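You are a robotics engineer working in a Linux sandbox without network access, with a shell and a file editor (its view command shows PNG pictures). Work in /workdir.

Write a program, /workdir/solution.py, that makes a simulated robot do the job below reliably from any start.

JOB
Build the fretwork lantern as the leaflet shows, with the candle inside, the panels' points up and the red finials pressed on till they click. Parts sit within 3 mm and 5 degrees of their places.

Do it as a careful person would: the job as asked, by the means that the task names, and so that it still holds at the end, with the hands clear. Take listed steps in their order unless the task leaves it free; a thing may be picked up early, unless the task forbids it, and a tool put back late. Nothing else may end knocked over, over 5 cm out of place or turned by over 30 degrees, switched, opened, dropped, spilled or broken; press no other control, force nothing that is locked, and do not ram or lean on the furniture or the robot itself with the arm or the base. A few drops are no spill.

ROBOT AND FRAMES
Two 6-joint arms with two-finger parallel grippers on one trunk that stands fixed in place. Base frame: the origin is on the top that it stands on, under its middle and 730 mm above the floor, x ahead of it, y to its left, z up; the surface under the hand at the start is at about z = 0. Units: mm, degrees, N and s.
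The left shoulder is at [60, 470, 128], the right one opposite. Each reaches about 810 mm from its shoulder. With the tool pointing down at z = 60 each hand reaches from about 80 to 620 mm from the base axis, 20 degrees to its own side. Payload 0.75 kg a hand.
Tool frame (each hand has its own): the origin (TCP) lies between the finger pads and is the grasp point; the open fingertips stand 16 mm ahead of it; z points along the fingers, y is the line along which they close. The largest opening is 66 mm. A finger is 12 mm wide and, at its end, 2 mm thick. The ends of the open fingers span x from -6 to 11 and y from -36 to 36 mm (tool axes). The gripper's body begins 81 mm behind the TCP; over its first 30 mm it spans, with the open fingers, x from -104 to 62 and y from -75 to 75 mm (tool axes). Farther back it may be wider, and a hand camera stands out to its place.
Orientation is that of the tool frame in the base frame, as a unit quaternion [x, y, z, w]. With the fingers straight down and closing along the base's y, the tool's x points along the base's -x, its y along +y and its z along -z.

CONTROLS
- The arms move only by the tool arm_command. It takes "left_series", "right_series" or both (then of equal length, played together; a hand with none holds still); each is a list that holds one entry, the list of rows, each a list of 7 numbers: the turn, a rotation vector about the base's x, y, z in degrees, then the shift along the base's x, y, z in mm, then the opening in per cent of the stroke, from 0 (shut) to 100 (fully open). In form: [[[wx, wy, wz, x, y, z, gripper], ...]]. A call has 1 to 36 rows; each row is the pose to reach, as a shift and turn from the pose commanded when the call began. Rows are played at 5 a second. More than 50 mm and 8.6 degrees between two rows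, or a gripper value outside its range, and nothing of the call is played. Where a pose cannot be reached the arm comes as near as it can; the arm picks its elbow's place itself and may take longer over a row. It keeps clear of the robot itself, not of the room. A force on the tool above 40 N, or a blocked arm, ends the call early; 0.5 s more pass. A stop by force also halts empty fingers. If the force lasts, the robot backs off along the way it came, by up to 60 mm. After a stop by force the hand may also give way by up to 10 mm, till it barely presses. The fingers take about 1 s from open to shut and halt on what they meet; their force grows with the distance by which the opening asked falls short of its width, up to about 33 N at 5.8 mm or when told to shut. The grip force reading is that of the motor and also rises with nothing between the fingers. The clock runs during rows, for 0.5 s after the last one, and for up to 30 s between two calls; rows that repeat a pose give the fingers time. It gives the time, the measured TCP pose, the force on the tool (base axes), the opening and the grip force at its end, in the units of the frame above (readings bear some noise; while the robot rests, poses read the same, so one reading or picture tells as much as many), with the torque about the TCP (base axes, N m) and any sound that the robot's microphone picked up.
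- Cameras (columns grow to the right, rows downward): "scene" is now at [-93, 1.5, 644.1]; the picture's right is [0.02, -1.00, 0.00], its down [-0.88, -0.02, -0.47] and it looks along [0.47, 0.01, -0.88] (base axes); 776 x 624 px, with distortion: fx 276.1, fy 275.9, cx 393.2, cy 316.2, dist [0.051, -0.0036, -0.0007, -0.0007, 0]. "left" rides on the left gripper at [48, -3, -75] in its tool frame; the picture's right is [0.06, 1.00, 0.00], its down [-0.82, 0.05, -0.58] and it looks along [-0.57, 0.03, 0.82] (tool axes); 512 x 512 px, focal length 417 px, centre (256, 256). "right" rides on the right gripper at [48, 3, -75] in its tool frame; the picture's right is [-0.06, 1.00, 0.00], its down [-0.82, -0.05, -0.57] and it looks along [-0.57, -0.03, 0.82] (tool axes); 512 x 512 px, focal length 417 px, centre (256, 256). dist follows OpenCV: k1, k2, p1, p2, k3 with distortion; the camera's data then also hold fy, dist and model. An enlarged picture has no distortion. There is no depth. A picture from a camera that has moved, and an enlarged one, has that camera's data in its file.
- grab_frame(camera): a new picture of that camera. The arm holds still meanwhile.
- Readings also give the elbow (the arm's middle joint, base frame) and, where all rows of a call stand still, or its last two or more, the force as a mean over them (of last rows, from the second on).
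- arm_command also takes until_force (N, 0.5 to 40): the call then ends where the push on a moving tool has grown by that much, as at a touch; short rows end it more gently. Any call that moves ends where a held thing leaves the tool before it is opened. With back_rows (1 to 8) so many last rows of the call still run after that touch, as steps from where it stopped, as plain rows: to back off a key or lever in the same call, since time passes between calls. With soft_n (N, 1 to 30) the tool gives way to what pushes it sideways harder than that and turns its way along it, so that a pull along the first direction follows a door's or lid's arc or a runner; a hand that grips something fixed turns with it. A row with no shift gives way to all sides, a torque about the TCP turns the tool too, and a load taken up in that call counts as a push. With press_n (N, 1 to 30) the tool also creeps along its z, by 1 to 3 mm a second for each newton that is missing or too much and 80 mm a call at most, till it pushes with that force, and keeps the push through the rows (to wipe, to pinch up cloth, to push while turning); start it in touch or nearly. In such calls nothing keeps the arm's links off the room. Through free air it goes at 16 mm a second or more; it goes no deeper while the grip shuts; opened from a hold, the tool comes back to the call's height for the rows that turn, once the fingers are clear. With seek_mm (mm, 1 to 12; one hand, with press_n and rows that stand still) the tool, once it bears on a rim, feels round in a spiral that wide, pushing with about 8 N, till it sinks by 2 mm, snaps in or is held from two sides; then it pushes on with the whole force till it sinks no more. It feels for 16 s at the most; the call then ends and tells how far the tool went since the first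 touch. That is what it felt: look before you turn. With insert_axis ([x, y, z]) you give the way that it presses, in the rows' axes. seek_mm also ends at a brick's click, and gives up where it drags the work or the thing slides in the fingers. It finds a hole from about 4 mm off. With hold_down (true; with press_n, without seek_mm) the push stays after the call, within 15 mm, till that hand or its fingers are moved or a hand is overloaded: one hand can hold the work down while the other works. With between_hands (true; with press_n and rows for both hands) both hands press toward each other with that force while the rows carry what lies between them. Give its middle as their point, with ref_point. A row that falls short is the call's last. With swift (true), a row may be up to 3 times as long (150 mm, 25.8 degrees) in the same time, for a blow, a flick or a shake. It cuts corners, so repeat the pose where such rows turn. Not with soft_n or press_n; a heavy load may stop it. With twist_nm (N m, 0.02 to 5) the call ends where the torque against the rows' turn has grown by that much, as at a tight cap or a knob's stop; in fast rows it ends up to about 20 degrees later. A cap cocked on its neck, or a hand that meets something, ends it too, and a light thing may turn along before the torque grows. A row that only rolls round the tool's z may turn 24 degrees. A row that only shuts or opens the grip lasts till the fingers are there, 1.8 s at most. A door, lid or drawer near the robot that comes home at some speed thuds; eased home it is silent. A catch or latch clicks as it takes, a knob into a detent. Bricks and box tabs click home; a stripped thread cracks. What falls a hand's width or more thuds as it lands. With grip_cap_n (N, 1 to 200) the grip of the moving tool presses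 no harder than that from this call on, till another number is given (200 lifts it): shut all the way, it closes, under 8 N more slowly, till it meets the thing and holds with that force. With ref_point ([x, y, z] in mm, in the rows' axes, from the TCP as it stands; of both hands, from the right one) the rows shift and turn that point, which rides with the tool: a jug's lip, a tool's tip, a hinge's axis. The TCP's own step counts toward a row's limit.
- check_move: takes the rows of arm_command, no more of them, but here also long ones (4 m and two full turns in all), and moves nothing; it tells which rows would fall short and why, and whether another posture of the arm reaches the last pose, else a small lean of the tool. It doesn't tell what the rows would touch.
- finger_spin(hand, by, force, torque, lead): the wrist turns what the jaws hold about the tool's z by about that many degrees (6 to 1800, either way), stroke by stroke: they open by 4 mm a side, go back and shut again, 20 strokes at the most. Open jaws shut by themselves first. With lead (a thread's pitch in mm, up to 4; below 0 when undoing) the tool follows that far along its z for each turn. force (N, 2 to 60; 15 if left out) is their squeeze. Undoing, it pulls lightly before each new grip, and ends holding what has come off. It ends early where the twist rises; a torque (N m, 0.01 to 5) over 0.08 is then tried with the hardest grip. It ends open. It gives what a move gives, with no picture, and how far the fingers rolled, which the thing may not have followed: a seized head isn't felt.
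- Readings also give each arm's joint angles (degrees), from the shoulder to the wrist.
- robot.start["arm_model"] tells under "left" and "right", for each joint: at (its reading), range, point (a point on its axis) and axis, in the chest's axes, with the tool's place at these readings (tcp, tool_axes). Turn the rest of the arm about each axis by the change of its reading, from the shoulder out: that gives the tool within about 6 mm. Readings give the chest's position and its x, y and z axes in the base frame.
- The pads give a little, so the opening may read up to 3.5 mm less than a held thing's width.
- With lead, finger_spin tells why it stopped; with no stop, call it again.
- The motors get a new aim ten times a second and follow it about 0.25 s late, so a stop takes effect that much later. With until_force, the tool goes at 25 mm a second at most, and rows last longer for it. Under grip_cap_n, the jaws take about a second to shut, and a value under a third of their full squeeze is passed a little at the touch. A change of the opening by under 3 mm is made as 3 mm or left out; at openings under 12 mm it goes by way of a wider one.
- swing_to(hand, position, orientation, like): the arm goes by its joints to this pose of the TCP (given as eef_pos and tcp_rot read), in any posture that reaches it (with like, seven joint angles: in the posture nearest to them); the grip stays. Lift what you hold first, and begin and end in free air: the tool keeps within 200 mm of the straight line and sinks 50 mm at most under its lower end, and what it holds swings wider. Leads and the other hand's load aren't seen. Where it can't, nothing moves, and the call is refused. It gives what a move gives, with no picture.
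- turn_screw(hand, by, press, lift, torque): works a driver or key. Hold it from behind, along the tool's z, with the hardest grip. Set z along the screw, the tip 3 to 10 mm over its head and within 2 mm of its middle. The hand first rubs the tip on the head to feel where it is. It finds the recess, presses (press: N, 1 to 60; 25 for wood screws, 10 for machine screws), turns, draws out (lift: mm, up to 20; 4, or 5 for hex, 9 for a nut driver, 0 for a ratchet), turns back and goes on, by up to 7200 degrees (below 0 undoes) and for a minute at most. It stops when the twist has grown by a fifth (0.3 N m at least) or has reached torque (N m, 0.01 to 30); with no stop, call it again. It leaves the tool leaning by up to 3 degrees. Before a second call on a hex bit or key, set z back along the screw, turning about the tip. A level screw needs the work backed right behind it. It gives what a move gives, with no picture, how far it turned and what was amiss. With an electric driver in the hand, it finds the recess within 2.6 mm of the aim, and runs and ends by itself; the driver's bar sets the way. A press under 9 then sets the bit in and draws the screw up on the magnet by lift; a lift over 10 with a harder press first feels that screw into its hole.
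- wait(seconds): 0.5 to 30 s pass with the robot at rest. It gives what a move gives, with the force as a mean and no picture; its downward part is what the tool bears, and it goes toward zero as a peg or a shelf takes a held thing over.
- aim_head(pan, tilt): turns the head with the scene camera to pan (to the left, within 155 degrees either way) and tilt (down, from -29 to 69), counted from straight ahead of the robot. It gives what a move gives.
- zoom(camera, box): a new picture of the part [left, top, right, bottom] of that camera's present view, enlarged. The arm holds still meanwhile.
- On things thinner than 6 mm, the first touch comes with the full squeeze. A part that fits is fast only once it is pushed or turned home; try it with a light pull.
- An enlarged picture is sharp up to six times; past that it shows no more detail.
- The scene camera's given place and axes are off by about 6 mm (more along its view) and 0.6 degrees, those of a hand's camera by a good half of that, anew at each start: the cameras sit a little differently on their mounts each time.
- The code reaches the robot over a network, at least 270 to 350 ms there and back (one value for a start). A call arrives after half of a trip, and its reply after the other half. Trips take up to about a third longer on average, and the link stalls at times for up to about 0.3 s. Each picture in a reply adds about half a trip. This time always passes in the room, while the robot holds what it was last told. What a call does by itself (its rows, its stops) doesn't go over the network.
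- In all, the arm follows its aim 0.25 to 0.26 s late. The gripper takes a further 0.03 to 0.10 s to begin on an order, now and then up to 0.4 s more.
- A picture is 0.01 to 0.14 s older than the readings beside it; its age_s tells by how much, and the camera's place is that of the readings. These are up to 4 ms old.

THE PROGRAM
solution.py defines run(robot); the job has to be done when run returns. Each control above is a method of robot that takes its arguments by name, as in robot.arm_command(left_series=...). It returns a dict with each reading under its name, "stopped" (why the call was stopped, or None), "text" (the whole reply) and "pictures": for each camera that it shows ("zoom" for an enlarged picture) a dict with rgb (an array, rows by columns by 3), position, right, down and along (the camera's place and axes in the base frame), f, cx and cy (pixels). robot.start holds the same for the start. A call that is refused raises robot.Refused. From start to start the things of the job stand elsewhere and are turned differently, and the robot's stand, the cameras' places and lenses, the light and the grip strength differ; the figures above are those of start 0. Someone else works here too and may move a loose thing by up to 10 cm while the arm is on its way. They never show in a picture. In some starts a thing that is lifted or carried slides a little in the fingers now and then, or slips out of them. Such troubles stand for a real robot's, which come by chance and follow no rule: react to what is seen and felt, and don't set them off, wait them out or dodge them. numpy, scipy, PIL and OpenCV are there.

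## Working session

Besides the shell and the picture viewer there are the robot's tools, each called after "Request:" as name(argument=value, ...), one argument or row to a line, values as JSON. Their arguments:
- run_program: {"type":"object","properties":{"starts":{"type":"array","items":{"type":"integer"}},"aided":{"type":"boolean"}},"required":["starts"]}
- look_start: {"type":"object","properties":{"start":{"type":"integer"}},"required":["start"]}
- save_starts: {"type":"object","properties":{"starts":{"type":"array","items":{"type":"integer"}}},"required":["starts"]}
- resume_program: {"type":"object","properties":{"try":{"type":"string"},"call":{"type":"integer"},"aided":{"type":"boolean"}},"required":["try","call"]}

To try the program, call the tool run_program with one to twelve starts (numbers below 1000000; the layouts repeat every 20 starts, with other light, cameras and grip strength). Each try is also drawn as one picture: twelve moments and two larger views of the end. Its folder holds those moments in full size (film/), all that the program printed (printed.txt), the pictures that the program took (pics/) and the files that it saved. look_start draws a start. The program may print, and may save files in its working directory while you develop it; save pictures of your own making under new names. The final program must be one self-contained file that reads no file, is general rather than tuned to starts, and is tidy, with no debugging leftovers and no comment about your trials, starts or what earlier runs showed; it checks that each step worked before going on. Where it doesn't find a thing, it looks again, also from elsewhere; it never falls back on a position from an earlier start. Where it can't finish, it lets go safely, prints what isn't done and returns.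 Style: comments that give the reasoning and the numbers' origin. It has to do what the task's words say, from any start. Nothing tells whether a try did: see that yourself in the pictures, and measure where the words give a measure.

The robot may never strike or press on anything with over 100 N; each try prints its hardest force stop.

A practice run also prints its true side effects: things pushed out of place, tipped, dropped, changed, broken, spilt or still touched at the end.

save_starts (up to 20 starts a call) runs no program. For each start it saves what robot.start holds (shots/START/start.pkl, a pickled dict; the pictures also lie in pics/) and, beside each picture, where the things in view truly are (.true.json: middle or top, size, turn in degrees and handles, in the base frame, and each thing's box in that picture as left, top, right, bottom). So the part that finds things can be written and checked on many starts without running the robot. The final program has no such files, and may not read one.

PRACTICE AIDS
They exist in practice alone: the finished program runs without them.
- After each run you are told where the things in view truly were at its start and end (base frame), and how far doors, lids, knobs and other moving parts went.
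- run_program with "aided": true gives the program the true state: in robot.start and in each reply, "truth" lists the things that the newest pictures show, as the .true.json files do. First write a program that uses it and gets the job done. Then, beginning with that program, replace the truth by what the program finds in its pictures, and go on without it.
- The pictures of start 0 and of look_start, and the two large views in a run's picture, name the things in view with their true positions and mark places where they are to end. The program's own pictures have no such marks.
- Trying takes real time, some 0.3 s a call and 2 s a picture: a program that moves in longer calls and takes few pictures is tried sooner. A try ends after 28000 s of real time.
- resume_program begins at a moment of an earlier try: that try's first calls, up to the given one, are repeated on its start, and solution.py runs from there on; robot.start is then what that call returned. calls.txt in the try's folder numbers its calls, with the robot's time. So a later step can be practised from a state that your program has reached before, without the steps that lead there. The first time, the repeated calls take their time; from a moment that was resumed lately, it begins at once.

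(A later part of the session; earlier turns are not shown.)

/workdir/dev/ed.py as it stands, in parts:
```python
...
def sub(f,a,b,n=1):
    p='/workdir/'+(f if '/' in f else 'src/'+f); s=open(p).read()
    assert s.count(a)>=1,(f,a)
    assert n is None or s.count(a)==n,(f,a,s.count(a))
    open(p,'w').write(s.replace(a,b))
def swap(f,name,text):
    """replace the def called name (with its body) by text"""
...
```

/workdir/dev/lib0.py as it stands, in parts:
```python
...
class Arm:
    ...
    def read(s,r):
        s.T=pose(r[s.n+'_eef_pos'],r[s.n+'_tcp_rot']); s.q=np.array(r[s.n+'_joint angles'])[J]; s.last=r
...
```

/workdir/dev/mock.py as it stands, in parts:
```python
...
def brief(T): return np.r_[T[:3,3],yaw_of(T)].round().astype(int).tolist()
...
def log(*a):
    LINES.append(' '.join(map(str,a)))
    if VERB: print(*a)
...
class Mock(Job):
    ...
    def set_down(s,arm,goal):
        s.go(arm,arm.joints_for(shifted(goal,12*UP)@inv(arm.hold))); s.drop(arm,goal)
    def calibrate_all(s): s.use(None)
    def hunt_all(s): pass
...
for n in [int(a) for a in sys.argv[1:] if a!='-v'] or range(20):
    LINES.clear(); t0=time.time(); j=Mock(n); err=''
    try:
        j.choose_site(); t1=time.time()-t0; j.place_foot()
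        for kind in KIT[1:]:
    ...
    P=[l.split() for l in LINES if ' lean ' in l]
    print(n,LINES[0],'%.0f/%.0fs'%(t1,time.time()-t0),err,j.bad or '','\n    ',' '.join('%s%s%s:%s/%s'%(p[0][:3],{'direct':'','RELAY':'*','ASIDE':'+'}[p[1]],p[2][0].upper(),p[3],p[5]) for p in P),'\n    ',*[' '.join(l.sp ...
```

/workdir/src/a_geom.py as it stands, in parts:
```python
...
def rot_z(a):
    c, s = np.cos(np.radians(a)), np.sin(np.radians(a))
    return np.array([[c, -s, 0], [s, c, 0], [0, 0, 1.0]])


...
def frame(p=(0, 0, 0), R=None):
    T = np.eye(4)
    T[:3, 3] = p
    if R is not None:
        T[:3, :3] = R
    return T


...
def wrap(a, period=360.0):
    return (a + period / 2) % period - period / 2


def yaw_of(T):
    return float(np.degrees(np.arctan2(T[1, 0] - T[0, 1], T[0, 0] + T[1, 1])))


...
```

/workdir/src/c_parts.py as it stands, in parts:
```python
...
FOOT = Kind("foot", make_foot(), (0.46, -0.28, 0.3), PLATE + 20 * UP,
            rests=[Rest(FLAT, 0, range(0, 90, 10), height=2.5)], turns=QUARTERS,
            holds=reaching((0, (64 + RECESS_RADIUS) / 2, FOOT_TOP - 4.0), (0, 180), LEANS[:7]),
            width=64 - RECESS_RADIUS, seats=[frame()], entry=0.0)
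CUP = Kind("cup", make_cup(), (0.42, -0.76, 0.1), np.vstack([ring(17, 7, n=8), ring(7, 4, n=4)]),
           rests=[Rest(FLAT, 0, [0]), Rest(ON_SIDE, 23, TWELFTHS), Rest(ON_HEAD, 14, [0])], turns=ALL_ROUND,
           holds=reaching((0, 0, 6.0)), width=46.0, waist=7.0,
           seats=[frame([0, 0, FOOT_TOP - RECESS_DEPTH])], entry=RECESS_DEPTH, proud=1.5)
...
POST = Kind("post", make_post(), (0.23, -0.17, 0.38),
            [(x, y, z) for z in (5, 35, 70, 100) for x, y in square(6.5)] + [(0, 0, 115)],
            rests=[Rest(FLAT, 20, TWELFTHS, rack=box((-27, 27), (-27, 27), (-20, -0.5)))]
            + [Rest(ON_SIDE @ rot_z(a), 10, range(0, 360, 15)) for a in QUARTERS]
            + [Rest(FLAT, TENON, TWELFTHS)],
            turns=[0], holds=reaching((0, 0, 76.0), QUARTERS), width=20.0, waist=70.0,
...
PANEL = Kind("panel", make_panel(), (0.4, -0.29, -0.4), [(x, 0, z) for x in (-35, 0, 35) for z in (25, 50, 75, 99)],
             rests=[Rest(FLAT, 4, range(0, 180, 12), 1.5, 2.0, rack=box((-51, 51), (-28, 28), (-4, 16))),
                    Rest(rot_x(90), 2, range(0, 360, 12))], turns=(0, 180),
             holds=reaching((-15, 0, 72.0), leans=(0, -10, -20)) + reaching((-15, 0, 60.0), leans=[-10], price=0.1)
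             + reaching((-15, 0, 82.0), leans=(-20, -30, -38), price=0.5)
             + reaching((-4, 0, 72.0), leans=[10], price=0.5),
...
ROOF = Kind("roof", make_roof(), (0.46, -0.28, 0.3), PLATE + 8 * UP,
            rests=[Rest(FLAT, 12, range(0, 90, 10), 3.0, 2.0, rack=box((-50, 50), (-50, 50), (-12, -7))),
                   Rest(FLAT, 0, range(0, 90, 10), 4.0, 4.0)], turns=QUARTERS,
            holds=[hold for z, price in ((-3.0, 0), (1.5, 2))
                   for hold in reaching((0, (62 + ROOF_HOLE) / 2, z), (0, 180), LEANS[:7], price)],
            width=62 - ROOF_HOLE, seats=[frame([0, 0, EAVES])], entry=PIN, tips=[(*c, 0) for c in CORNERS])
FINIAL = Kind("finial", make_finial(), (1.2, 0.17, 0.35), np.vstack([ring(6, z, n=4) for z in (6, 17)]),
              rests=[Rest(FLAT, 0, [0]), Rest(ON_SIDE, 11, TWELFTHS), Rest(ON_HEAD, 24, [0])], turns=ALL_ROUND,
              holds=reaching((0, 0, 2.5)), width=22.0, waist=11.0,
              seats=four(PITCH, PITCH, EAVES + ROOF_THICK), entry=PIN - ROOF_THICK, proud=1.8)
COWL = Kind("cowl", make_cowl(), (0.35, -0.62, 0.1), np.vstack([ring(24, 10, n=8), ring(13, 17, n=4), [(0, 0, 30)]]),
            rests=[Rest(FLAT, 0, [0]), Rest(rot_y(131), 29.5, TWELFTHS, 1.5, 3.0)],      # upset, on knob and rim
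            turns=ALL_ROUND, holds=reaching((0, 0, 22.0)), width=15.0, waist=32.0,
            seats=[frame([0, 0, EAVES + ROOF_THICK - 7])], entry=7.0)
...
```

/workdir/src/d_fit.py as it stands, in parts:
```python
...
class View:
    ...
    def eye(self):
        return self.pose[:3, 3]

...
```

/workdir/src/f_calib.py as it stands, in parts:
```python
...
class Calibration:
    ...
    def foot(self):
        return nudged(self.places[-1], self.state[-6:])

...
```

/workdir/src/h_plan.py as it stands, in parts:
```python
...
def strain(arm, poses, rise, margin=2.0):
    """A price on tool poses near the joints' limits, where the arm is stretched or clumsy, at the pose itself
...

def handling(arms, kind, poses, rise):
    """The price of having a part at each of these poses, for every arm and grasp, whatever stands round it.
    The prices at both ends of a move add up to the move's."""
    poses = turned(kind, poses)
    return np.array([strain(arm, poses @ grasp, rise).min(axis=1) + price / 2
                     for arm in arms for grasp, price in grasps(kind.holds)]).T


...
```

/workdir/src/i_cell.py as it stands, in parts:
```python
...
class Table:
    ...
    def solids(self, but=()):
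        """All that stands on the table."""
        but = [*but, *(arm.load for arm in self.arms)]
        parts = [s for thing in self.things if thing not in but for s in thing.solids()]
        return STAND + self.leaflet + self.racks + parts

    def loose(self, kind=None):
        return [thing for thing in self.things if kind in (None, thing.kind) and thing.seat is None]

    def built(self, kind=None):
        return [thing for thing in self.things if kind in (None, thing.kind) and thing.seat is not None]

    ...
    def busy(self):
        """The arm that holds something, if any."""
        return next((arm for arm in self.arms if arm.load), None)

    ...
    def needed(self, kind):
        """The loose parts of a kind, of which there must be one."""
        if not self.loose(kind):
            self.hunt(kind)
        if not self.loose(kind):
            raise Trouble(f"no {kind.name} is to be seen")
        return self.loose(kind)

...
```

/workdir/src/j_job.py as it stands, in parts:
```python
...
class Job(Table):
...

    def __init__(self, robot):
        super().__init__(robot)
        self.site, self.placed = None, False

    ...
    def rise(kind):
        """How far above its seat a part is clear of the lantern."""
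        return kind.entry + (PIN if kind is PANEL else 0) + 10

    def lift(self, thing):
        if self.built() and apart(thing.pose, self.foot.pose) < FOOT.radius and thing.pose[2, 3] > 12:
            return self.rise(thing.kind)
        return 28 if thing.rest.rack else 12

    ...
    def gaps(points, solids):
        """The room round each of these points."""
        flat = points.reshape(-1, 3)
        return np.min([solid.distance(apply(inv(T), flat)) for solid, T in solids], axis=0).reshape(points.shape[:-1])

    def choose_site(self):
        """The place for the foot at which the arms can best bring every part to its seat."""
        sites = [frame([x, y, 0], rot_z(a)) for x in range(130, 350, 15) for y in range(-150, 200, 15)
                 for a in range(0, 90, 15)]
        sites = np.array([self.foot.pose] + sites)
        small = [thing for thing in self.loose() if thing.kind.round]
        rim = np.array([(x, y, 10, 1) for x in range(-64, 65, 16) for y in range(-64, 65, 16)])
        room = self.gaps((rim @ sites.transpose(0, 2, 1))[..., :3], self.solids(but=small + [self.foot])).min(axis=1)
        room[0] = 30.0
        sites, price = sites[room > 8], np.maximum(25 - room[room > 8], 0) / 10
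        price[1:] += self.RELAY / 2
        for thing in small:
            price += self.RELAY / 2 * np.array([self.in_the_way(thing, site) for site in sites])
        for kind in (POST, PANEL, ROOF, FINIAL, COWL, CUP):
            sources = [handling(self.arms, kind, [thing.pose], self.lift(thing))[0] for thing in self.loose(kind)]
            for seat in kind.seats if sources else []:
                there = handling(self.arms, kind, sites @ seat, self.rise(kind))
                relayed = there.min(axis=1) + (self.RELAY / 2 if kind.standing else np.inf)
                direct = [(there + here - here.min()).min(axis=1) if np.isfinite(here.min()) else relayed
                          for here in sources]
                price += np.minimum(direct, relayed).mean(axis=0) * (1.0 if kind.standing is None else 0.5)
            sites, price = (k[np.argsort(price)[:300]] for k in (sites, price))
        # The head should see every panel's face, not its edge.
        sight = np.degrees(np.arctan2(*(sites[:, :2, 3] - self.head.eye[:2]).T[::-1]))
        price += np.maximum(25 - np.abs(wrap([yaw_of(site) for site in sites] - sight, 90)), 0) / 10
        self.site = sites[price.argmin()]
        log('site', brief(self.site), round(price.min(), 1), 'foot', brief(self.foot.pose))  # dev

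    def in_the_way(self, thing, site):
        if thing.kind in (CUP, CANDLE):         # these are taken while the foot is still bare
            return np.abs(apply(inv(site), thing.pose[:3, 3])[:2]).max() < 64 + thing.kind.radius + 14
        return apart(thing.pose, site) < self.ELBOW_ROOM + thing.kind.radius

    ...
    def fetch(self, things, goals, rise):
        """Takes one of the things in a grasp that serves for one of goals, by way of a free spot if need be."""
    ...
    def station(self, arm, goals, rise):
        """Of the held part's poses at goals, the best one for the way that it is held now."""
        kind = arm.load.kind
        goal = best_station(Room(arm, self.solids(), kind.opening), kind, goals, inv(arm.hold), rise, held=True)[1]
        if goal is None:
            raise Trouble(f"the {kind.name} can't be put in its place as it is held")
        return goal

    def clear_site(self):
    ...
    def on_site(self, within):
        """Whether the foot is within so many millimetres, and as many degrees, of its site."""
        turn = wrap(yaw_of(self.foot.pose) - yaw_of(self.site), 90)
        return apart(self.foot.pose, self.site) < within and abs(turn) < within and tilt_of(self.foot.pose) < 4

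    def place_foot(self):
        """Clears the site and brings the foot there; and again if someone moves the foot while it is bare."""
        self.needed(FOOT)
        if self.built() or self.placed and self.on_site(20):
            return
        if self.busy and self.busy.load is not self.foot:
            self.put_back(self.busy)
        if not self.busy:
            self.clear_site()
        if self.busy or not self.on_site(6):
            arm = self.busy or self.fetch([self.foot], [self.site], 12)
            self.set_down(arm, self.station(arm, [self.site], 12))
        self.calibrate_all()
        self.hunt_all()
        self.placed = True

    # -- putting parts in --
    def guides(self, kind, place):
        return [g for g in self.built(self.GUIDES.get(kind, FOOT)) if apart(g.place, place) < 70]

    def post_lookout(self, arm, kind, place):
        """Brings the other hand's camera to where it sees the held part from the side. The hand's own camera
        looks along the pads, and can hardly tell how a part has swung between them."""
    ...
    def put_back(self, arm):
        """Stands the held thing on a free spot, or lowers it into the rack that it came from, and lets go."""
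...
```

```bash
cd /workdir; cp -r src dev/src_ctx9; cat > /tmp/e.py <<'EOF'
exec(open('/workdir/dev/ed.py').read())
sub('h_plan','''def handling(arms, kind, poses, rise):''','''def handling(arms, kind, poses, rise, margin=2.0):''')
sub('h_plan','''strain(arm, poses @ grasp, rise).min(axis=1) + price / 2''','''strain(arm, poses @ grasp, rise, margin).min(axis=1) + price / 2''')
sub('j_job','''there = handling(self.arms, kind, sites @ seat, self.rise(kind))''','''there = handling(self.arms, kind, sites @ seat, self.rise(kind), self.SPARE)''')
sub('j_job','''    def __init__(self, robot):
        super()''','''    SPARE = np.array([3.5, 2, 14, 4, 4, 6])     # degrees of each joint that leave the foot some 10 mm of play

    def __init__(self, robot):
        super()''')
EOF
cat dev/ed.py; python3 /tmp/e.py; sed -n 1,22p src/j_job.py; dev/mockall
```

```text
import re
def sub(f,a,b,n=1):
    p='/workdir/'+(f if '/' in f else 'src/'+f); s=open(p).read()
    assert s.count(a)>=1,(f,a)
    assert n is None or s.count(a)==n,(f,a,s.count(a))
    open(p,'w').write(s.replace(a,b))
def swap(f,name,text):
    """replace the def called name (with its body) by text"""
    p='/workdir/'+(f if '/' in f else 'src/'+f); L=open(p).read().split('\n')
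    i=[k for k,l in enumerate(L) if re.match(r'\s*def %s\('%name,l)]; assert len(i)==1,(name,i); i=i[0]
    ind=len(L[i])-len(L[i].lstrip()); j=i+1
    while j<len(L) and (not L[j].strip() or len(L[j])-len(L[j].lstrip())>ind): j+=1
    while not L[j-1].strip(): j-=1
    if not text.strip():
        while j<len(L) and not L[j].strip(): j+=1
    open(p,'w').write('\n'.join(L[:i]+(text.strip('\n').split('\n') if text.strip() else [])+L[j:]))


# ----------------------------------------------------------------------------
# The job.
# ----------------------------------------------------------------------------
class Job(Table):
    GUIDES = {CANDLE: CUP, PANEL: POST, ROOF: POST, FINIAL: ROOF, COWL: ROOF}       # what each kind goes into
    RELAY = 4.0         # the price of setting a part down and taking it anew
    ELBOW_ROOM = 135.0  # loose parts nearer to the lantern's axis can't be taken once it stands

    def __init__(self, robot):
        super().__init__(robot)
        self.site, self.placed = None, False

    # -- where to build --
    @staticmethod
    def rise(kind):
        """How far above its seat a part is clear of the lantern."""
        return kind.entry + (PIN if kind is PANEL else 0) + 10

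    def lift(self, thing):
        if self.built() and apart(thing.pose, self.foot.pose) < FOOT.radius and thing.pose[2, 3] > 12:
0 site [235, 45, 0, 75] 9.0 foot [220, 24, 0, 168] 2/16s   
     fin+L:4.8/0 fooR:0.0/0 cupR:0.3/10 canR:0.4/10 posL:0.0/0 posL:0.1/0 posL:0.1/0 posL:1.9/10 panL:0.5/0 panL:0.3/10 panL:0.9/10 panL:1.3/0 rooR:0.3/10 finR:0.3/0 finL:0.3/0 finL:0.3/0 cowR:3.9/38 
     -1.38 18; -1.77 28; -1.57 26; -1.84 31;
1 site [250, 45, 0, 75] 6.2 foot [342, 39, 0, 165] 2/12s   
     fooL:0.1/0 cupL:2.2/30 canR:0.5/10 posL:0.1/0 posL:0.1/0 posL:0.1/0 posL:0.7/10 panL:0.5/10 panL:0.3/10 panL:0.5/0 panL:1.0/10 rooR:0.2/0 finR:0.3/0 finR:1.3/20 finR:1.7/20 cowR:0.2/10 
     -1.38 22; -1.77 28; -1.52 23; -1.83 30;
2 site [235, 60, 0, 60] 9.6 foot [163, 17, 0, 131] 2/16s   
     fin+L:5.0/10 fooL:0.4/10 cupR:0.4/10 canL:0.1/0 posL:0.1/0 posL:0.1/0 posL:0.1/0 posL:1.2/10 panL:0.5/10 panL:0.2/10 panL:0.5/10 panL:0.5/10 rooR:0.3/10 finL:0.3/0 finR:1.3/20 finR:3.8/38 cowR:0.7/10 
     -1.61 32; -1.74 25; -1.69 26; -1.74 30;
3 site [250, 45, 0, 75] 8.3 foot [228, 40, 0, -85] 2/11s   
     fooR:0.0/0 cupR:1.0/20 canR:0.1/0 posL:0.0/0 posL:0.1/0 posL:0.0/0 posL:1.3/10 panL:0.5/10 panL:0.3/10 panL:0.6/0 panL:1.0/10 rooR:0.2/0 finR:2.4/30 finR:2.7/30 finR:5.8/45 cowR:2.7/30 
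     -1.38 22; -1.77 28; -1.52 23; -1.83 31;
4 site [250, 45, 0, 75] 6.7 foot [274, 1, 0, -96] 2/12s   
     fooR:0.0/0 cupR:2.8/30 canR:0.1/0 posL:0.0/0 posL:0.1/0 posL:0.0/0 posL:1.3/10 panL:0.5/10 panL:0.3/10 panL:0.6/0 panL:1.0/10 rooR:0.2/0 finR:0.6/10 finR:1.4/20 finR:2.1/20 cowR:0.2/10 
     -1.38 22; -1.77 29; -1.53 24; -1.83 30;
5 site [295, 0, 0, 60] 16.3 foot [108, 209, 0, 134] 2/20s   
     fin+R:5.0/10 fin+R:5.0/0 fooL:1.1/20 cupR:0.0/0 canR:0.0/0 posL:0.2/10 posL:0.0/0 posL:0.2/0 posL:1.2/20 panL:0.7/0 panL:0.5/10 panL:2.3/20 panL:5.3/38 rooR:0.1/0 finR:1.2/20 finR:1.2/20 finR:0.3/0 cowR:0.9/20 
     -1.77 30; -1.66 31; -1.81 23; -1.58 35;
6 site [250, 45, 0, 75] 8.7 foot [190, 42, 0, -89] 2/13s   
     cow+L:4.0/0 fooL:0.0/0 cupR:2.1/30 canR:0.8/10 posL:0.0/0 posL:0.1/0 posL:0.0/0 posL:1.3/10 panL:0.5/10 panL:0.3/10 panL:0.6/0 panL:1.0/10 rooR:0.2/0 finR:0.3/0 finR:1.4/20 finR:1.7/20 cowL:0.0/0 
     -1.38 22; -1.77 29; -1.53 23; -1.83 30;
7 site [250, 45, 0, 75] 8.5 foot [175, -36, 0, 37] 2/12s   
     fooR:0.2/0 cupR:0.1/0 canR:1.0/20 posL:0.0/0 posL:0.1/0 posL:0.0/0 posL:1.3/10 panL:0.5/10 panL:0.3/10 panL:0.6/0 panL:1.0/10 rooR:0.2/0 finR:3.6/38 finR:5.7/45 finL:7.8/51 cowR:0.2/10 
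     -1.38 22; -1.77 28; -1.53 23; -1.83 30;
8 site [250, 45, 0, 75] 6.4 foot [345, 14, 0, 114] 2/11s   
     fooR:0.0/0 cupR:2.1/30 canR:0.1/0 posL:0.1/0 posL:0.1/0 posL:0.1/0 posL:0.7/10 panL:0.5/10 panL:0.3/10 panL:0.5/0 panL:1.0/10 rooR:0.2/0 finR:0.3/0 finR:1.4/20 finL:2.3/30 cowR:0.2/10 
     -1.38 22; -1.77 29; -1.48 23; -1.83 30;
9 site [250, 45, 0, 75] 5.1 foot [109, 232, 0, -30] 2/14s   
     fooL:0.3/10 cupL:0.0/0 canR:0.3/10 posL:0.1/0 posL:0.1/0 posL:0.1/0 posL:0.7/10 panL:0.5/10 panL:0.3/10 panL:0.5/0 panL:1.0/10 rooR:0.2/0 finR:0.3/0 finL:0.3/0 finL:0.5/10 cowR:0.2/10 
     -1.38 22; -1.77 29; -1.48 23; -1.83 31;
10 site [265, 45, 0, 75] 8.1 foot [246, 8, 0, -93] 2/17s   
     fooR:0.0/0 cupR:2.8/30 canL:0.0/0 posL:0.1/0 posL:0.1/0 posL:0.0/0 posL:0.8/0 panL:0.5/10 panL:0.3/10 panL:0.5/0 panL:0.8/10 rooR:0.1/0 finR:0.3/0 finR:4.4/38 finR:11.2/56 cowR:0.3/10 
     -1.37 21; -1.77 30; -1.48 23; -1.83 29;
11 site [145, 195, 0, 75] 14.6 foot [419, -57, 0, -92] 2/24s   
     fooL:1.7/20 cupL:0.3/10 canL:5.1/45 posL:0.3/10 posL:1.6/20 posL:0.2/0 posL:0.1/0 panL:3.2/30 panL:0.9/20 panL:0.3/10 panL:0.3/10 roo*R:9.8/0 rooL:3.2/10 finL:1.2/20 fin*R:6.1/0 finL:1.5/20 finR:3.1/30 cowR:6.7/51 
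     -1.55 28; -1.69 31; -1.32 16; -1.7 24;
12 site [272, 61, 0, 77] 4.2 foot [272, 61, 0, 77] 2/12s   
     cupR:0.8/10 canR:0.9/10 posL:0.0/0 posL:0.5/0 posL:0.0/0 posL:0.1/0 panL:0.3/10 panL:0.5/10 panL:0.5/0 panL:0.3/10 rooR:0.2/0 finR:2.4/30 finR:0.6/10 finR:0.6/10 cowR:0.9/20 
     -1.51 21; -1.77 29; -1.24 12; -1.82 32;
13 site [250, 45, 0, 75] 7.4 foot [336, 64, 0, -158] 3/16s   
     fin+R:4.8/0 fooL:0.0/0 cupR:0.1/0 canR:0.1/0 posL:0.1/0 posL:0.1/0 posL:0.1/0 posL:0.7/10 panL:0.5/10 panL:0.3/10 panL:0.5/0 panL:1.0/10 rooR:0.2/0 finR:0.3/0 finR:1.3/20 finR:1.8/20 cowR:0.3/10 
     -1.38 22; -1.77 29; -1.52 24; -1.83 31;
14 site [250, 45, 0, 75] 6.4 foot [318, 47, 0, -3] 2/13s   
     fooL:0.1/0 cupR:0.1/0 canR:4.1/38 posL:0.0/0 posL:0.1/0 posL:0.0/0 posL:1.3/10 panL:0.5/10 panL:0.3/10 panL:0.6/0 panL:1.0/10 rooR:0.2/0 finR:0.3/0 finR:1.3/20 finR:2.4/30 cowR:0.2/10 
     -1.38 22; -1.77 28; -1.48 22; -1.83 30;
15 site [265, 60, 0, 75] 9.2 foot [58, 261, 0, 128] 2/6s FAIL neither arm can bring the foot to its place  
     fin+L:4.8/0 
    
16 site [340, 60, 0, 75] 11.0 foot [425, 59, 0, -135] 2/17s  [('cowl', 1)] 
     fin+L:5.0/10 fooL:0.0/0 cupR:0.3/10 canL:0.1/0 posL:0.1/0 posL:0.3/10 posL:0.0/0 posL:0.0/0 panL:1.1/20 panL:1.3/20 panL:0.3/10 panL:0.3/10 rooR:0.8/20 finL:0.3/0 finL:0.6/10 finR:3.7/38 cowR:1.2/20 
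     -1.8 33; -1.19 24; -1.82 22; -1.25 18;
17 site [265, 60, 0, 75] 7.9 foot [228, 48, 0, -88] 2/14s   
     fooL:0.0/0 cupL:0.0/0 canL:0.0/0 posL:0.0/0 posL:0.1/0 posL:0.0/0 posL:0.7/0 panL:0.5/0 panL:0.3/10 panL:0.4/10 panL:0.6/10 rooR:0.2/0 finR:1.5/20 finR:5.2/38 finR:7.5/51 cowR:0.9/20 
     -1.37 17; -1.77 28; -1.48 20; -1.83 30;
18 site [250, 45, 0, 75] 6.7 foot [220, 38, 0, -117] 2/12s   
     fooR:0.0/0 cupR:0.1/0 canR:0.3/10 posL:0.0/0 posL:0.1/0 posL:0.0/0 posL:1.3/10 panL:0.5/10 panL:0.3/10 panL:0.6/0 panL:1.0/10 rooR:0.2/0 finR:0.3/0 finR:2.5/30 finR:2.6/30 cowR:0.2/10 
     -1.38 22; -1.77 28; -1.53 23; -1.83 31;
19 site [295, 0, 0, 60] 20.3 foot [52, 224, 0, -52] 2/24s  [('panel', 1)] 
     can+R:4.2/10 fin+R:4.8/0 fin+R:4.8/0 fin+R:5.0/10 fooL:1.9/20 cupR:0.3/10 canR:0.0/0 posL:1.2/20 posL:0.2/10 posL:0.0/0 posL:0.2/0 panL:5.2/38 panL:0.7/0 panL:0.5/10 panL:2.3/20 rooR:0.1/0 finR:0.3/0 finR:1.2/20 finR:1.2/20 cowR:0.2/10 
     -1.61 32; -1.84 25; -1.69 27; -1.84 31;Traceback (most recent call last):
  File "/tmp/e.py", line 2, in <module>
    sub('h_plan','''def handling(arms, kind, poses, rise):''','''def handling(arms, kind, poses, rise, margin=2.0):''')
    ~~~^^^^^^^^^^^^^^^^^^^^^^^^^^^^^^^^^^^^^^^^^^^^^^^^^^^^^^^^^^^^^^^^^^^^^^^^^^^^^^^^^^^^^^^^^^^^^^^^^^^^^^^^^^^^^^^^
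  File "<string>", line 3, in sub
FileNotFoundError: [Errno 2] No such file or directory: '/workdir/src/h_plan'
```

```bash
cd /workdir; sed -i "s|else 'src/'+f)|else 'src/'+f.replace('.py','')+'.py')|" dev/ed.py; python3 /tmp/e.py; (OMP_NUM_THREADS=1 python3 dev/mock.py 5 11 0 > /tmp/m1.txt 2>&1 & OMP_NUM_THREADS=1 python3 dev/mock.py 19 16 2 > /tmp/m2.txt 2>&1; wait); cat /tmp/m1.txt /tmp/m2.txt
```

```text
5 site [250, 0, 0, 0] inf foot [108, 209, 0, 134] 2/13s FAIL neither arm can bring the panel to its place [('post', 1)] 
     fin+R:5.0/10 fin+R:4.9/0 fooL:1.4/20 cupR:0.0/0 canR:0.0/0 posL:0.3/10 posL:0.8/10 posL:0.2/10 posL:0.0/0 panL:1.1/0 
     -1.26 15;
11 site [160, 195, 0, 0] 15.2 foot [419, -57, 0, -92] 2/24s   
     fooL:2.1/10 cupL:0.2/0 canL:5.6/45 posL:0.0/0 posL:0.3/10 posL:0.9/20 posL:0.0/0 panL:0.3/10 panL:6.4/38 panL:0.3/10 panL:0.3/10 roo*R:9.8/0 rooL:3.1/10 finL:1.2/20 fin*R:5.2/0 finL:0.6/10 finR:5.8/45 cowR:6.3/45 
     -1.78 24; -1.1 37; -1.8 22; -0.09 17;
0 site [235, 60, 0, 60] 9.2 foot [220, 24, 0, 168] 2/16s   
     fin+L:4.8/0 fooR:0.0/0 cupR:0.3/10 canR:0.5/10 posL:0.1/0 posL:0.1/0 posL:0.1/0 posL:1.2/10 panL:0.5/10 panL:0.2/10 panL:0.5/10 panL:0.5/10 rooR:0.3/10 finL:0.3/0 finL:0.3/0 finR:2.5/30 cowR:3.9/38 
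     -1.61 32; -1.74 25; -1.69 27; -1.74 30;
19 site [250, 0, 0, 0] inf foot [52, 224, 0, -52] 2/17s FAIL neither arm can bring the panel to its place [('panel', 1)] 
     fin+R:4.8/0 fin+R:5.0/10 fooL:1.8/20 cupR:0.3/10 canL:0.0/0 posL:0.2/10 posL:0.0/0 posL:0.3/10 posL:0.8/10 panL:1.0/10 panL:0.3/10 panL:1.1/0 
     -0.9 14; -1.77 30; -1.47 12;
16 site [340, 60, 0, 75] 11.0 foot [425, 59, 0, -135] 2/17s  [('cowl', 1)] 
     fin+L:5.0/10 fooL:0.0/0 cupR:0.3/10 canL:0.1/0 posL:0.1/0 posL:0.3/10 posL:0.0/0 posL:0.0/0 panL:1.1/20 panL:1.3/20 panL:0.3/10 panL:0.3/10 rooR:0.8/20 finL:0.3/0 finL:0.6/10 finR:3.7/38 cowR:1.2/20 
     -1.8 33; -1.19 24; -1.82 22; -1.25 18;
2 site [235, 60, 0, 60] 9.7 foot [163, 17, 0, 131] 2/17s   
     fin+L:5.0/10 fooL:0.4/10 cupR:0.4/10 canL:0.1/0 posL:0.1/0 posL:0.1/0 posL:0.1/0 posL:1.2/10 panL:0.5/10 panL:0.2/10 panL:0.5/10 panL:0.5/10 rooR:0.3/10 finL:0.3/0 finR:1.3/20 finR:3.8/38 cowR:0.7/10 
     -1.61 32; -1.74 25; -1.69 26; -1.74 30;
```

```bash
cd /workdir; cat > /tmp/s.py <<'EOF'
src=open('/workdir/dev/mock.py').read().split("for n in [int(a)")[0]
exec(src)
for n in (5,):
    j=Mock(n); self=j
    sites=np.array([frame([x,y,0],rot_z(a)) for x in range(70,370,10) for y in range(-100,300,10) for a in range(0,90,10)])
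    small=[t for t in self.loose() if t.kind.round]
    rim=np.array([(x,y,10,1) for x in range(-64,65,16) for y in range(-64,65,16)])
    room=self.gaps((rim@sites.transpose(0,2,1))[...,:3],self.solids(but=small+[self.foot])).min(axis=1)
    sites,room=sites[room>5],room[room>5]; print(len(sites), [brief(t.pose) for t in j.loose(POST)+j.loose(PANEL)])
    for SP in (2.0,np.array([3,2,8,3,3,4]),self.SPARE):
        P={}
        S=sites; R=room; tot=np.zeros(len(S)); parts=[]
        for kind in (PANEL,POST,ROOF,FINIAL,COWL,CUP):
            sources=[handling(self.arms,kind,[t.pose],self.lift(t))[0] for t in self.loose(kind)]; price=0
            for seat in kind.seats:
                there=handling(self.arms,kind,S@seat,self.rise(kind),SP)
                relayed=there.min(axis=1)+(self.RELAY/2 if kind.standing else np.inf)
                direct=[(there+here-here.min()).min(axis=1) if np.isfinite(here.min()) else relayed for here in sources]
                price=price+np.minimum(direct,relayed).mean(axis=0)*(1.0 if kind.standing is None else 0.5)
            tot+=price; parts.append(price); k=np.isfinite(tot); S,R,tot,parts=S[k],R[k],tot[k],[p[k] for p in parts]
            print(kind.name,len(S),end='; ')
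            if not len(S): break
        print()
        for k in np.argsort(tot)[:12]: print('  ',brief(S[k]),round(tot[k],1),'room',round(R[k]),np.round([p[k] for p in parts],1))
EOF
python3 /tmp/s.py
```

```text
3342 [[223, 286, 20, 0], [223, 232, 20, 90], [223, 178, 20, -90], [223, 124, 20, 0], [353, 272, 4, 0], [353, 218, 4, 0], [353, 168, 4, 0], [353, 118, 4, 0]]
panel 68; post 50; roof 50; finial 50; cowl 50; cup 50; 
   [290, 20, 0, 60] 6.3 room 7 [4.5 1.  0.1 0.5 0.2 0. ]
   [280, 20, 0, 50] 7.0 room 5 [5.1 1.  0.  0.6 0.2 0. ]
   [280, 10, 0, 60] 7.1 room 7 [5.1 1.1 0.1 0.5 0.2 0. ]
   [260, 20, 0, 40] 7.3 room 6 [5.7 0.9 0.  0.5 0.2 0. ]
   [290, 10, 0, 60] 7.5 room 9 [5.4 1.3 0.1 0.5 0.2 0. ]
   [270, 10, 0, 50] 7.7 room 9 [5.8 1.2 0.  0.5 0.2 0. ]
   [300, 10, 0, 70] 7.7 room 10 [5.6 1.4 0.1 0.4 0.2 0. ]
   [300, 10, 0, 60] 7.8 room 9 [5.6 1.5 0.1 0.4 0.2 0. ]
   [280, 10, 0, 50] 8.2 room 10 [6.3 1.2 0.  0.5 0.2 0. ]
   [310, 10, 0, 70] 8.5 room 9 [6.4 1.4 0.1 0.4 0.2 0. ]
   [310, 10, 0, 80] 9.0 room 12 [7.  1.3 0.  0.4 0.2 0. ]
   [250, 10, 0, 40] 9.0 room 7 [7.  1.2 0.  0.5 0.2 0. ]
panel 29; post 21; roof 21; finial 21; cowl 21; cup 21; 
   [290, 20, 0, 60] 6.3 room 7 [4.5 1.  0.1 0.5 0.2 0. ]
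   [280, 20, 0, 50] 7.0 room 5 [5.1 1.  0.  0.6 0.2 0. ]
   [260, 20, 0, 40] 7.3 room 6 [5.7 0.9 0.  0.5 0.2 0. ]
   [290, 10, 0, 60] 7.5 room 9 [5.4 1.3 0.1 0.5 0.2 0. ]
   [300, 10, 0, 70] 7.7 room 10 [5.6 1.4 0.1 0.4 0.2 0. ]
   [300, 10, 0, 60] 7.8 room 9 [5.6 1.5 0.1 0.4 0.2 0. ]
   [270, 10, 0, 50] 7.9 room 9 [6.  1.2 0.  0.5 0.2 0. ]
   [280, 10, 0, 50] 8.2 room 10 [6.3 1.2 0.  0.5 0.2 0. ]
   [320, 10, 0, 70] 9.6 room 5 [7.3 1.5 0.1 0.5 0.2 0. ]
   [320, 10, 0, 80] 9.8 room 11 [7.6 1.4 0.  0.5 0.2 0. ]
   [300, 0, 0, 60] 9.9 room 12 [7.2 1.9 0.1 0.4 0.2 0. ]
   [340, 20, 0, 0] 11.0 room 6 [8.3 1.7 0.1 0.6 0.2 0.1]
panel 8; post 6; roof 6; finial 6; cowl 6; cup 6; 
   [290, 20, 0, 60] 6.3 room 7 [4.5 1.  0.1 0.5 0.2 0. ]
   [280, 20, 0, 50] 7.0 room 5 [5.1 1.  0.  0.6 0.2 0. ]
   [300, 10, 0, 60] 7.8 room 9 [5.6 1.5 0.1 0.4 0.2 0. ]
   [270, 10, 0, 50] 7.9 room 9 [6.  1.2 0.  0.5 0.2 0. ]
   [350, 10, 0, 80] 13.3 room 6 [9.5 2.8 0.  0.7 0.2 0. ]
   [360, 10, 0, 80] 13.8 room 6 [9.9 2.8 0.1 0.7 0.2 0.1]
```

```bash
cd /workdir; cat > /tmp/e.py <<'EOF'
exec(open('/workdir/dev/ed.py').read())
sub('j_job','''can't be taken once it stands

    SPARE = np.array([3.5, 2, 14, 4, 4, 6])     # degrees of each joint that leave the foot some 10 mm of play
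''','''can't be taken once it stands
    SPARE = np.array([3.5, 2, 14, 4, 4, 6])     # degrees at each joint's end that leave some 10 mm of reach
''')
swap('j_job','choose_site','''
    def best_site(self, sites, price, margin):
        """Adds to each site's price that of bringing every part to its seat there. Returns the least, and its site."""
        for kind in (PANEL, POST, ROOF, FINIAL, COWL, CUP):
            sources = [handling(self.arms, kind, [thing.pose], self.lift(thing))[0] for thing in self.loose(kind)]
            for seat in kind.seats if sources else []:
                there = handling(self.arms, kind, sites @ seat, self.rise(kind), margin)
                relayed = there.min(axis=1) + (self.RELAY / 2 if kind.standing else np.inf)
                direct = [(there + here - here.min()).min(axis=1) if np.isfinite(here.min()) else relayed
                          for here in sources]
                price = price + np.minimum(direct, relayed).mean(axis=0) * (1.0 if kind.standing is None else 0.5)
            sites, price = (k[np.argsort(price)[:300]] for k in (sites, price))
        return price[0], sites[0]

    def choose_site(self):
        """The place for the foot at which the arms can best bring every part to its seat.
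        A new place should have reach to spare, since the foot lands a few millimetres off."""
        sites = np.array([self.foot.pose] + [frame([x, y, 0], rot_z(a)) for x in range(130, 350, 10)
                                             for y in range(-150, 200, 10) for a in range(0, 90, 10)])
        small = [thing for thing in self.loose() if thing.kind.round]
        rim = np.array([(x, y, 10, 1) for x, y in itertools.product(range(-64, 65, 16), repeat=2)
                        if max(abs(x), abs(y)) == 64 or x == y == 0])
        room = self.gaps((rim @ sites.transpose(0, 2, 1))[..., :3], self.solids(but=small + [self.foot])).min(axis=1)
        room[0] = 30.0
        sites, price = sites[room > 6], np.maximum(25 - room[room > 6], 0) / 10
        for thing in small:
            price += self.RELAY / 2 * np.array([self.in_the_way(thing, site) for site in sites])
        # The head should see every panel's face, not its edge.
        sight = np.degrees(np.arctan2(*(sites[:, :2, 3] - self.head.eye[:2]).T[::-1]))
        price += np.maximum(25 - np.abs(wrap([yaw_of(site) for site in sites] - sight, 90)), 0) / 10
        options = [self.best_site(sites[:1], price[:1], 3.0), self.best_site(sites, price + self.RELAY / 2, self.SPARE),
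                   self.best_site(sites, price + 3 * self.RELAY, 2.0)]
        self.site = min(options, key=lambda option: option[0])[1]
        log('site', brief(self.site), [round(float(o[0]), 1) for o in options], 'foot', brief(self.foot.pose))  # dev
''')
swap('j_job','place_foot','''
    def place_foot(self):
        """Clears the site and brings the foot there; and again if it stands badly once the arms are calibrated
        on it, or if someone moves it while it is bare."""
        self.needed(FOOT)
        if self.built() or self.placed and self.on_site(8):
            return
        if self.busy and self.busy.load is not self.foot:
            self.put_back(self.busy)
        for _ in range(3):
            if not self.busy:
                self.clear_site()
            if self.busy or not self.on_site(3):
                arm = self.busy or self.fetch([self.foot], [self.site], 12)
                self.set_down(arm, self.station(arm, [self.site], 12))
            self.calibrate_all()
            self.hunt_all()
            self.choose_site()
            if self.on_site(3):
                break
        self.site, self.placed = self.foot.pose, True
''')
EOF
python3 /tmp/e.py; sed -i "s/t0=time.time(); j=Mock(n)/t0=time.time(); j=Mock(n)/; s/print(n,LINES\[0\],/print(n,*[l for l in LINES if l.startswith('site')],/" dev/mock.py; dev/mockall | grep -v "^     -"
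```

```text
0 site [250, 40, 0, 60] [inf, 8.4, 18.2] foot [220, 24, 0, 168] site [250, 40, 0, -120] [3.9, 5.9, 15.9] foot [250, 40, 0, -120] 5/24s   
     fin+L:4.8/0 fooR:0.0/0 cupR:0.1/0 canR:0.4/10 posL:0.1/0 posL:0.1/0 posL:0.1/0 posL:1.0/10 panL:0.6/10 panL:0.2/10 panL:0.5/0 panL:1.0/0 rooR:0.3/10 finR:0.3/0 finL:0.3/0 finL:0.3/0 cowR:3.9/38 
1 site [260, 40, 0, 70] [9.8, 6.2, 16.2] foot [342, 39, 0, 165] site [260, 40, 0, 160] [4.2, 6.2, 16.2] foot [260, 40, 0, 160] 5/20s   
     fooL:0.1/0 cupL:2.2/30 canR:0.5/10 posL:0.3/10 posL:0.2/0 posL:0.0/0 posL:0.1/0 panL:0.9/10 panL:0.6/10 panL:0.3/10 panL:0.5/0 rooR:0.1/0 finR:0.6/10 finR:0.3/0 finR:1.2/20 cowR:0.2/10 
2 site [270, 60, 0, 80] [inf, 9.6, 19.6] foot [163, 17, 0, 131] site [270, 60, 0, -100] [4.3, 6.3, 16.3] foot [270, 60, 0, -100] 4/22s   
     fin+L:5.0/10 fooL:0.4/10 cupR:0.3/10 canL:0.1/0 posL:0.0/0 posL:0.1/0 posL:0.0/0 posL:0.5/0 panL:0.5/0 panL:0.3/10 panL:0.3/10 panL:0.5/10 rooR:0.2/0 finL:0.5/0 finR:2.4/30 finR:3.8/38 cowR:0.9/20 
3 site [260, 50, 0, 70] [inf, 8.3, 18.3] foot [228, 40, 0, -85] site [260, 50, 0, -110] [5.3, 7.3, 17.3] foot [260, 50, 0, -110] 5/20s   
     fooR:0.0/0 cupR:1.0/20 canR:0.1/0 posL:0.0/0 posL:0.1/0 posL:0.0/0 posL:0.9/0 panL:0.5/10 panL:0.3/10 panL:0.5/0 panL:0.7/10 rooR:0.2/0 finR:2.4/30 finR:2.7/30 finR:5.8/45 cowR:2.7/30 
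4 site [260, 40, 0, 70] [inf, 6.7, 16.7] foot [274, 1, 0, -96] site [260, 40, 0, -110] [4.5, 6.5, 16.5] foot [260, 40, 0, -110] 4/19s   
     fooR:0.0/0 cupR:2.8/30 canR:0.0/0 posL:0.1/0 posL:0.1/0 posL:0.0/0 posL:1.0/10 panL:0.6/10 panL:0.3/10 panL:0.5/0 panL:0.9/10 rooR:0.2/0 finR:0.6/10 finR:1.3/20 finR:2.2/20 cowR:0.2/10 
5 site [290, 20, 0, 60] [inf, 14.1, 24.1] foot [108, 209, 0, 134] site [290, 20, 0, 150] [6.9, 8.9, 18.9] foot [290, 20, 0, 150] 4/26s   
     fin+R:5.0/10 fin+R:4.9/0 fooL:1.6/20 cupR:0.0/0 canR:0.0/0 posL:0.2/0 posL:0.6/10 posL:0.0/0 posL:0.0/0 panL:1.6/20 panL:3.3/30 panL:0.5/0 panL:0.3/10 rooR:0.1/0 finR:0.5/0 finR:0.3/0 finR:1.2/20 cowR:0.9/20 
6 site [260, 40, 0, 70] [inf, 8.6, 18.6] foot [190, 42, 0, -89] site [260, 40, 0, -110] [4.4, 6.4, 16.4] foot [260, 40, 0, -110] 5/20s  [('post', 1)] 
     cow+L:4.0/0 fooL:0.0/0 cupR:2.1/30 canR:0.8/10 posL:0.1/0 posL:0.1/0 posL:0.0/0 posL:1.0/10 panL:0.6/10 panL:0.3/10 panL:0.5/0 panL:0.9/10 rooR:0.2/0 finR:0.3/0 finR:1.3/20 finR:1.8/20 cowL:0.0/0 
7 site [260, 50, 0, 70] [inf, 8.6, 18.6] foot [175, -36, 0, 37] site [260, 50, 0, -110] [5.6, 7.6, 17.6] foot [260, 50, 0, -110] 5/20s   
     fooR:0.2/0 cupR:0.1/0 canR:1.0/20 posL:0.0/0 posL:0.1/0 posL:0.0/0 posL:0.9/0 panL:0.5/10 panL:0.3/10 panL:0.5/0 panL:0.7/10 rooR:0.2/0 finR:3.6/38 finR:5.7/45 finL:6.9/51 cowR:0.4/10 
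8 site [250, 50, 0, 70] [inf, 6.3, 16.3] foot [345, 14, 0, 114] site [250, 50, 0, -110] [3.8, 5.9, 15.8] foot [250, 50, 0, -110] 5/19s   
     fooR:0.0/0 cupR:2.1/30 canR:0.1/0 posL:0.1/0 posL:0.1/0 posL:0.1/0 posL:0.7/10 panL:0.5/10 panL:0.2/10 panL:0.5/0 panL:0.8/0 rooR:0.2/0 finR:0.3/0 finR:1.4/20 finL:2.3/30 cowR:0.3/10 
9 site [250, 50, 0, 70] [17.1, 4.9, 14.9] foot [109, 232, 0, -30] site [250, 50, 0, -110] [2.4, 4.4, 14.4] foot [250, 50, 0, -110] 5/21s   
     fooL:0.3/10 cupL:0.0/0 canR:0.3/10 posL:0.1/0 posL:0.1/0 posL:0.1/0 posL:0.7/10 panL:0.5/10 panL:0.2/10 panL:0.5/0 panL:0.8/0 rooR:0.2/0 finR:0.3/0 finL:0.3/0 finL:0.5/10 cowR:0.3/10 
10 site [260, 40, 0, 70] [inf, 7.6, 17.6] foot [246, 8, 0, -93] site [260, 40, 0, -110] [5.5, 7.5, 17.5] foot [260, 40, 0, -110] 5/22s FAIL neither arm can bring the finial to its place  
     fooR:0.0/0 cupR:2.8/30 canL:0.0/0 posL:0.1/0 posL:0.1/0 posL:0.0/0 posL:1.0/10 panL:0.6/10 panL:0.3/10 panL:0.5/0 panL:0.9/10 rooR:0.2/0 finR:0.3/0 finR:4.3/38 
11 site [160, 190, 0, 80] [inf, 14.1, 23.7] foot [419, -57, 0, -92] site [160, 190, 0, 80] [10.8, 12.8, 22.4] foot [160, 190, 0, 80] 5/25s   
     fooL:1.3/20 cupL:0.2/0 canL:5.2/45 posL:0.3/10 posL:1.0/20 posL:0.0/0 posL:0.1/0 panL:2.5/20 panL:0.5/10 panL:0.3/10 panL:0.3/10 roo*R:9.8/0 rooL:3.1/10 finL:1.2/20 finR:6.8/51 finR:2.7/30 cowR:6.8/51 
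12 site [272, 61, 0, 77] [4.2, 6.2, 16.2] foot [272, 61, 0, 77] site [272, 61, 0, 77] [4.2, 6.2, 16.2] foot [272, 61, 0, 77] 4/19s   
     cupR:0.8/10 canR:0.9/10 posL:0.0/0 posL:0.5/0 posL:0.0/0 posL:0.1/0 panL:0.3/10 panL:0.5/10 panL:0.5/0 panL:0.3/10 rooR:0.2/0 finR:2.4/30 finR:0.6/10 finR:0.6/10 cowR:0.9/20 
13 site [270, 70, 0, 80] [10.7, 7.3, 17.3] foot [336, 64, 0, -158] site [270, 70, 0, 80] [3.6, 5.6, 15.6] foot [270, 70, 0, 80] 5/22s   
     fooL:0.0/0 cupR:0.3/10 canR:0.2/10 posL:0.1/0 posL:0.5/0 posL:0.1/0 posL:0.1/0 panL:0.3/10 panL:0.5/10 panL:0.5/0 panL:0.3/10 rooR:0.7/0 finL:1.0/0 finR:0.6/10 finR:0.5/10 cowR:0.9/20 
14 site [260, 50, 0, 70] [7.7, 6.5, 16.5] foot [318, 47, 0, -3] site [260, 50, 0, 160] [3.5, 5.5, 15.5] foot [260, 50, 0, 160] 4/19s  [('cowl', 2)] 
     fooL:0.1/0 cupR:0.1/0 canR:4.1/38 posL:0.3/10 posL:0.0/0 posL:0.1/0 posL:0.1/0 panL:0.7/10 panL:0.5/10 panL:0.3/10 panL:0.5/0 rooR:0.2/0 finR:0.7/10 finR:0.5/0 finR:2.5/30 cowR:0.4/10 
15 site [260, 60, 0, 80] [inf, 9.5, 19.5] foot [58, 261, 0, 128] 4/7s FAIL neither arm can bring the foot to its place  
     fin+L:4.8/0 
    
16 site [300, 30, 0, 70] [inf, 10.6, 20.6] foot [425, 59, 0, -135] site [300, 30, 0, -20] [4.6, 6.6, 16.6] foot [300, 30, 0, -20] 5/23s   
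     can+R:4.1/0 fin+L:5.0/10 fooL:0.0/0 cupR:0.0/0 canR:0.0/0 posL:0.0/0 posL:0.0/0 posL:0.1/0 posL:0.5/10 panL:0.4/10 panL:0.3/10 panL:1.3/20 panL:1.5/20 rooR:0.1/0 finL:0.3/0 finL:0.5/0 finR:0.3/0 cowR:0.5/10 
17 site [260, 50, 0, 80] [inf, 7.8, 17.7] foot [228, 48, 0, -88] site [260, 50, 0, -100] [5.4, 7.5, 17.4] foot [260, 50, 0, -100] 4/23s  [('cowl', 1)] 
     fooL:0.0/0 cupL:0.0/0 canL:0.0/0 posL:0.0/0 posL:0.1/0 posL:0.0/0 posL:0.8/0 panL:0.5/0 panL:0.3/10 panL:0.5/0 panL:0.7/10 rooR:0.1/0 finR:1.5/20 finR:7.5/51 finR:9.7/56 cowR:0.4/10 
18 site [260, 40, 0, 70] [8.1, 6.7, 16.7] foot [220, 38, 0, -117] site [260, 40, 0, -110] [4.6, 6.6, 16.6] foot [260, 40, 0, -110] 5/20s   
     fooR:0.0/0 cupR:0.0/0 canR:0.3/10 posL:0.1/0 posL:0.1/0 posL:0.0/0 posL:1.0/10 panL:0.6/10 panL:0.3/10 panL:0.5/0 panL:0.9/10 rooR:0.2/0 finR:0.3/0 finR:2.5/30 finR:2.6/30 cowR:0.2/10 
19 site [290, 20, 0, 60] [inf, 18.2, 26.7] foot [52, 224, 0, -52] site [290, 20, 0, -120] [6.7, 8.7, 18.7] foot [290, 20, 0, -120] 4/28s   
     can+R:4.2/10 fin+R:4.8/0 fin+R:4.8/0 fin+R:5.0/10 fooL:1.9/20 cupR:0.3/10 canR:0.0/0 posL:0.6/10 posL:0.0/0 posL:0.0/0 posL:0.2/0 panL:3.3/30 panL:0.5/0 panL:0.3/10 panL:1.6/20 rooR:0.1/0 finR:0.3/0 finR:1.1/20 finR:1.2/20 cowR:0.2/10 
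```

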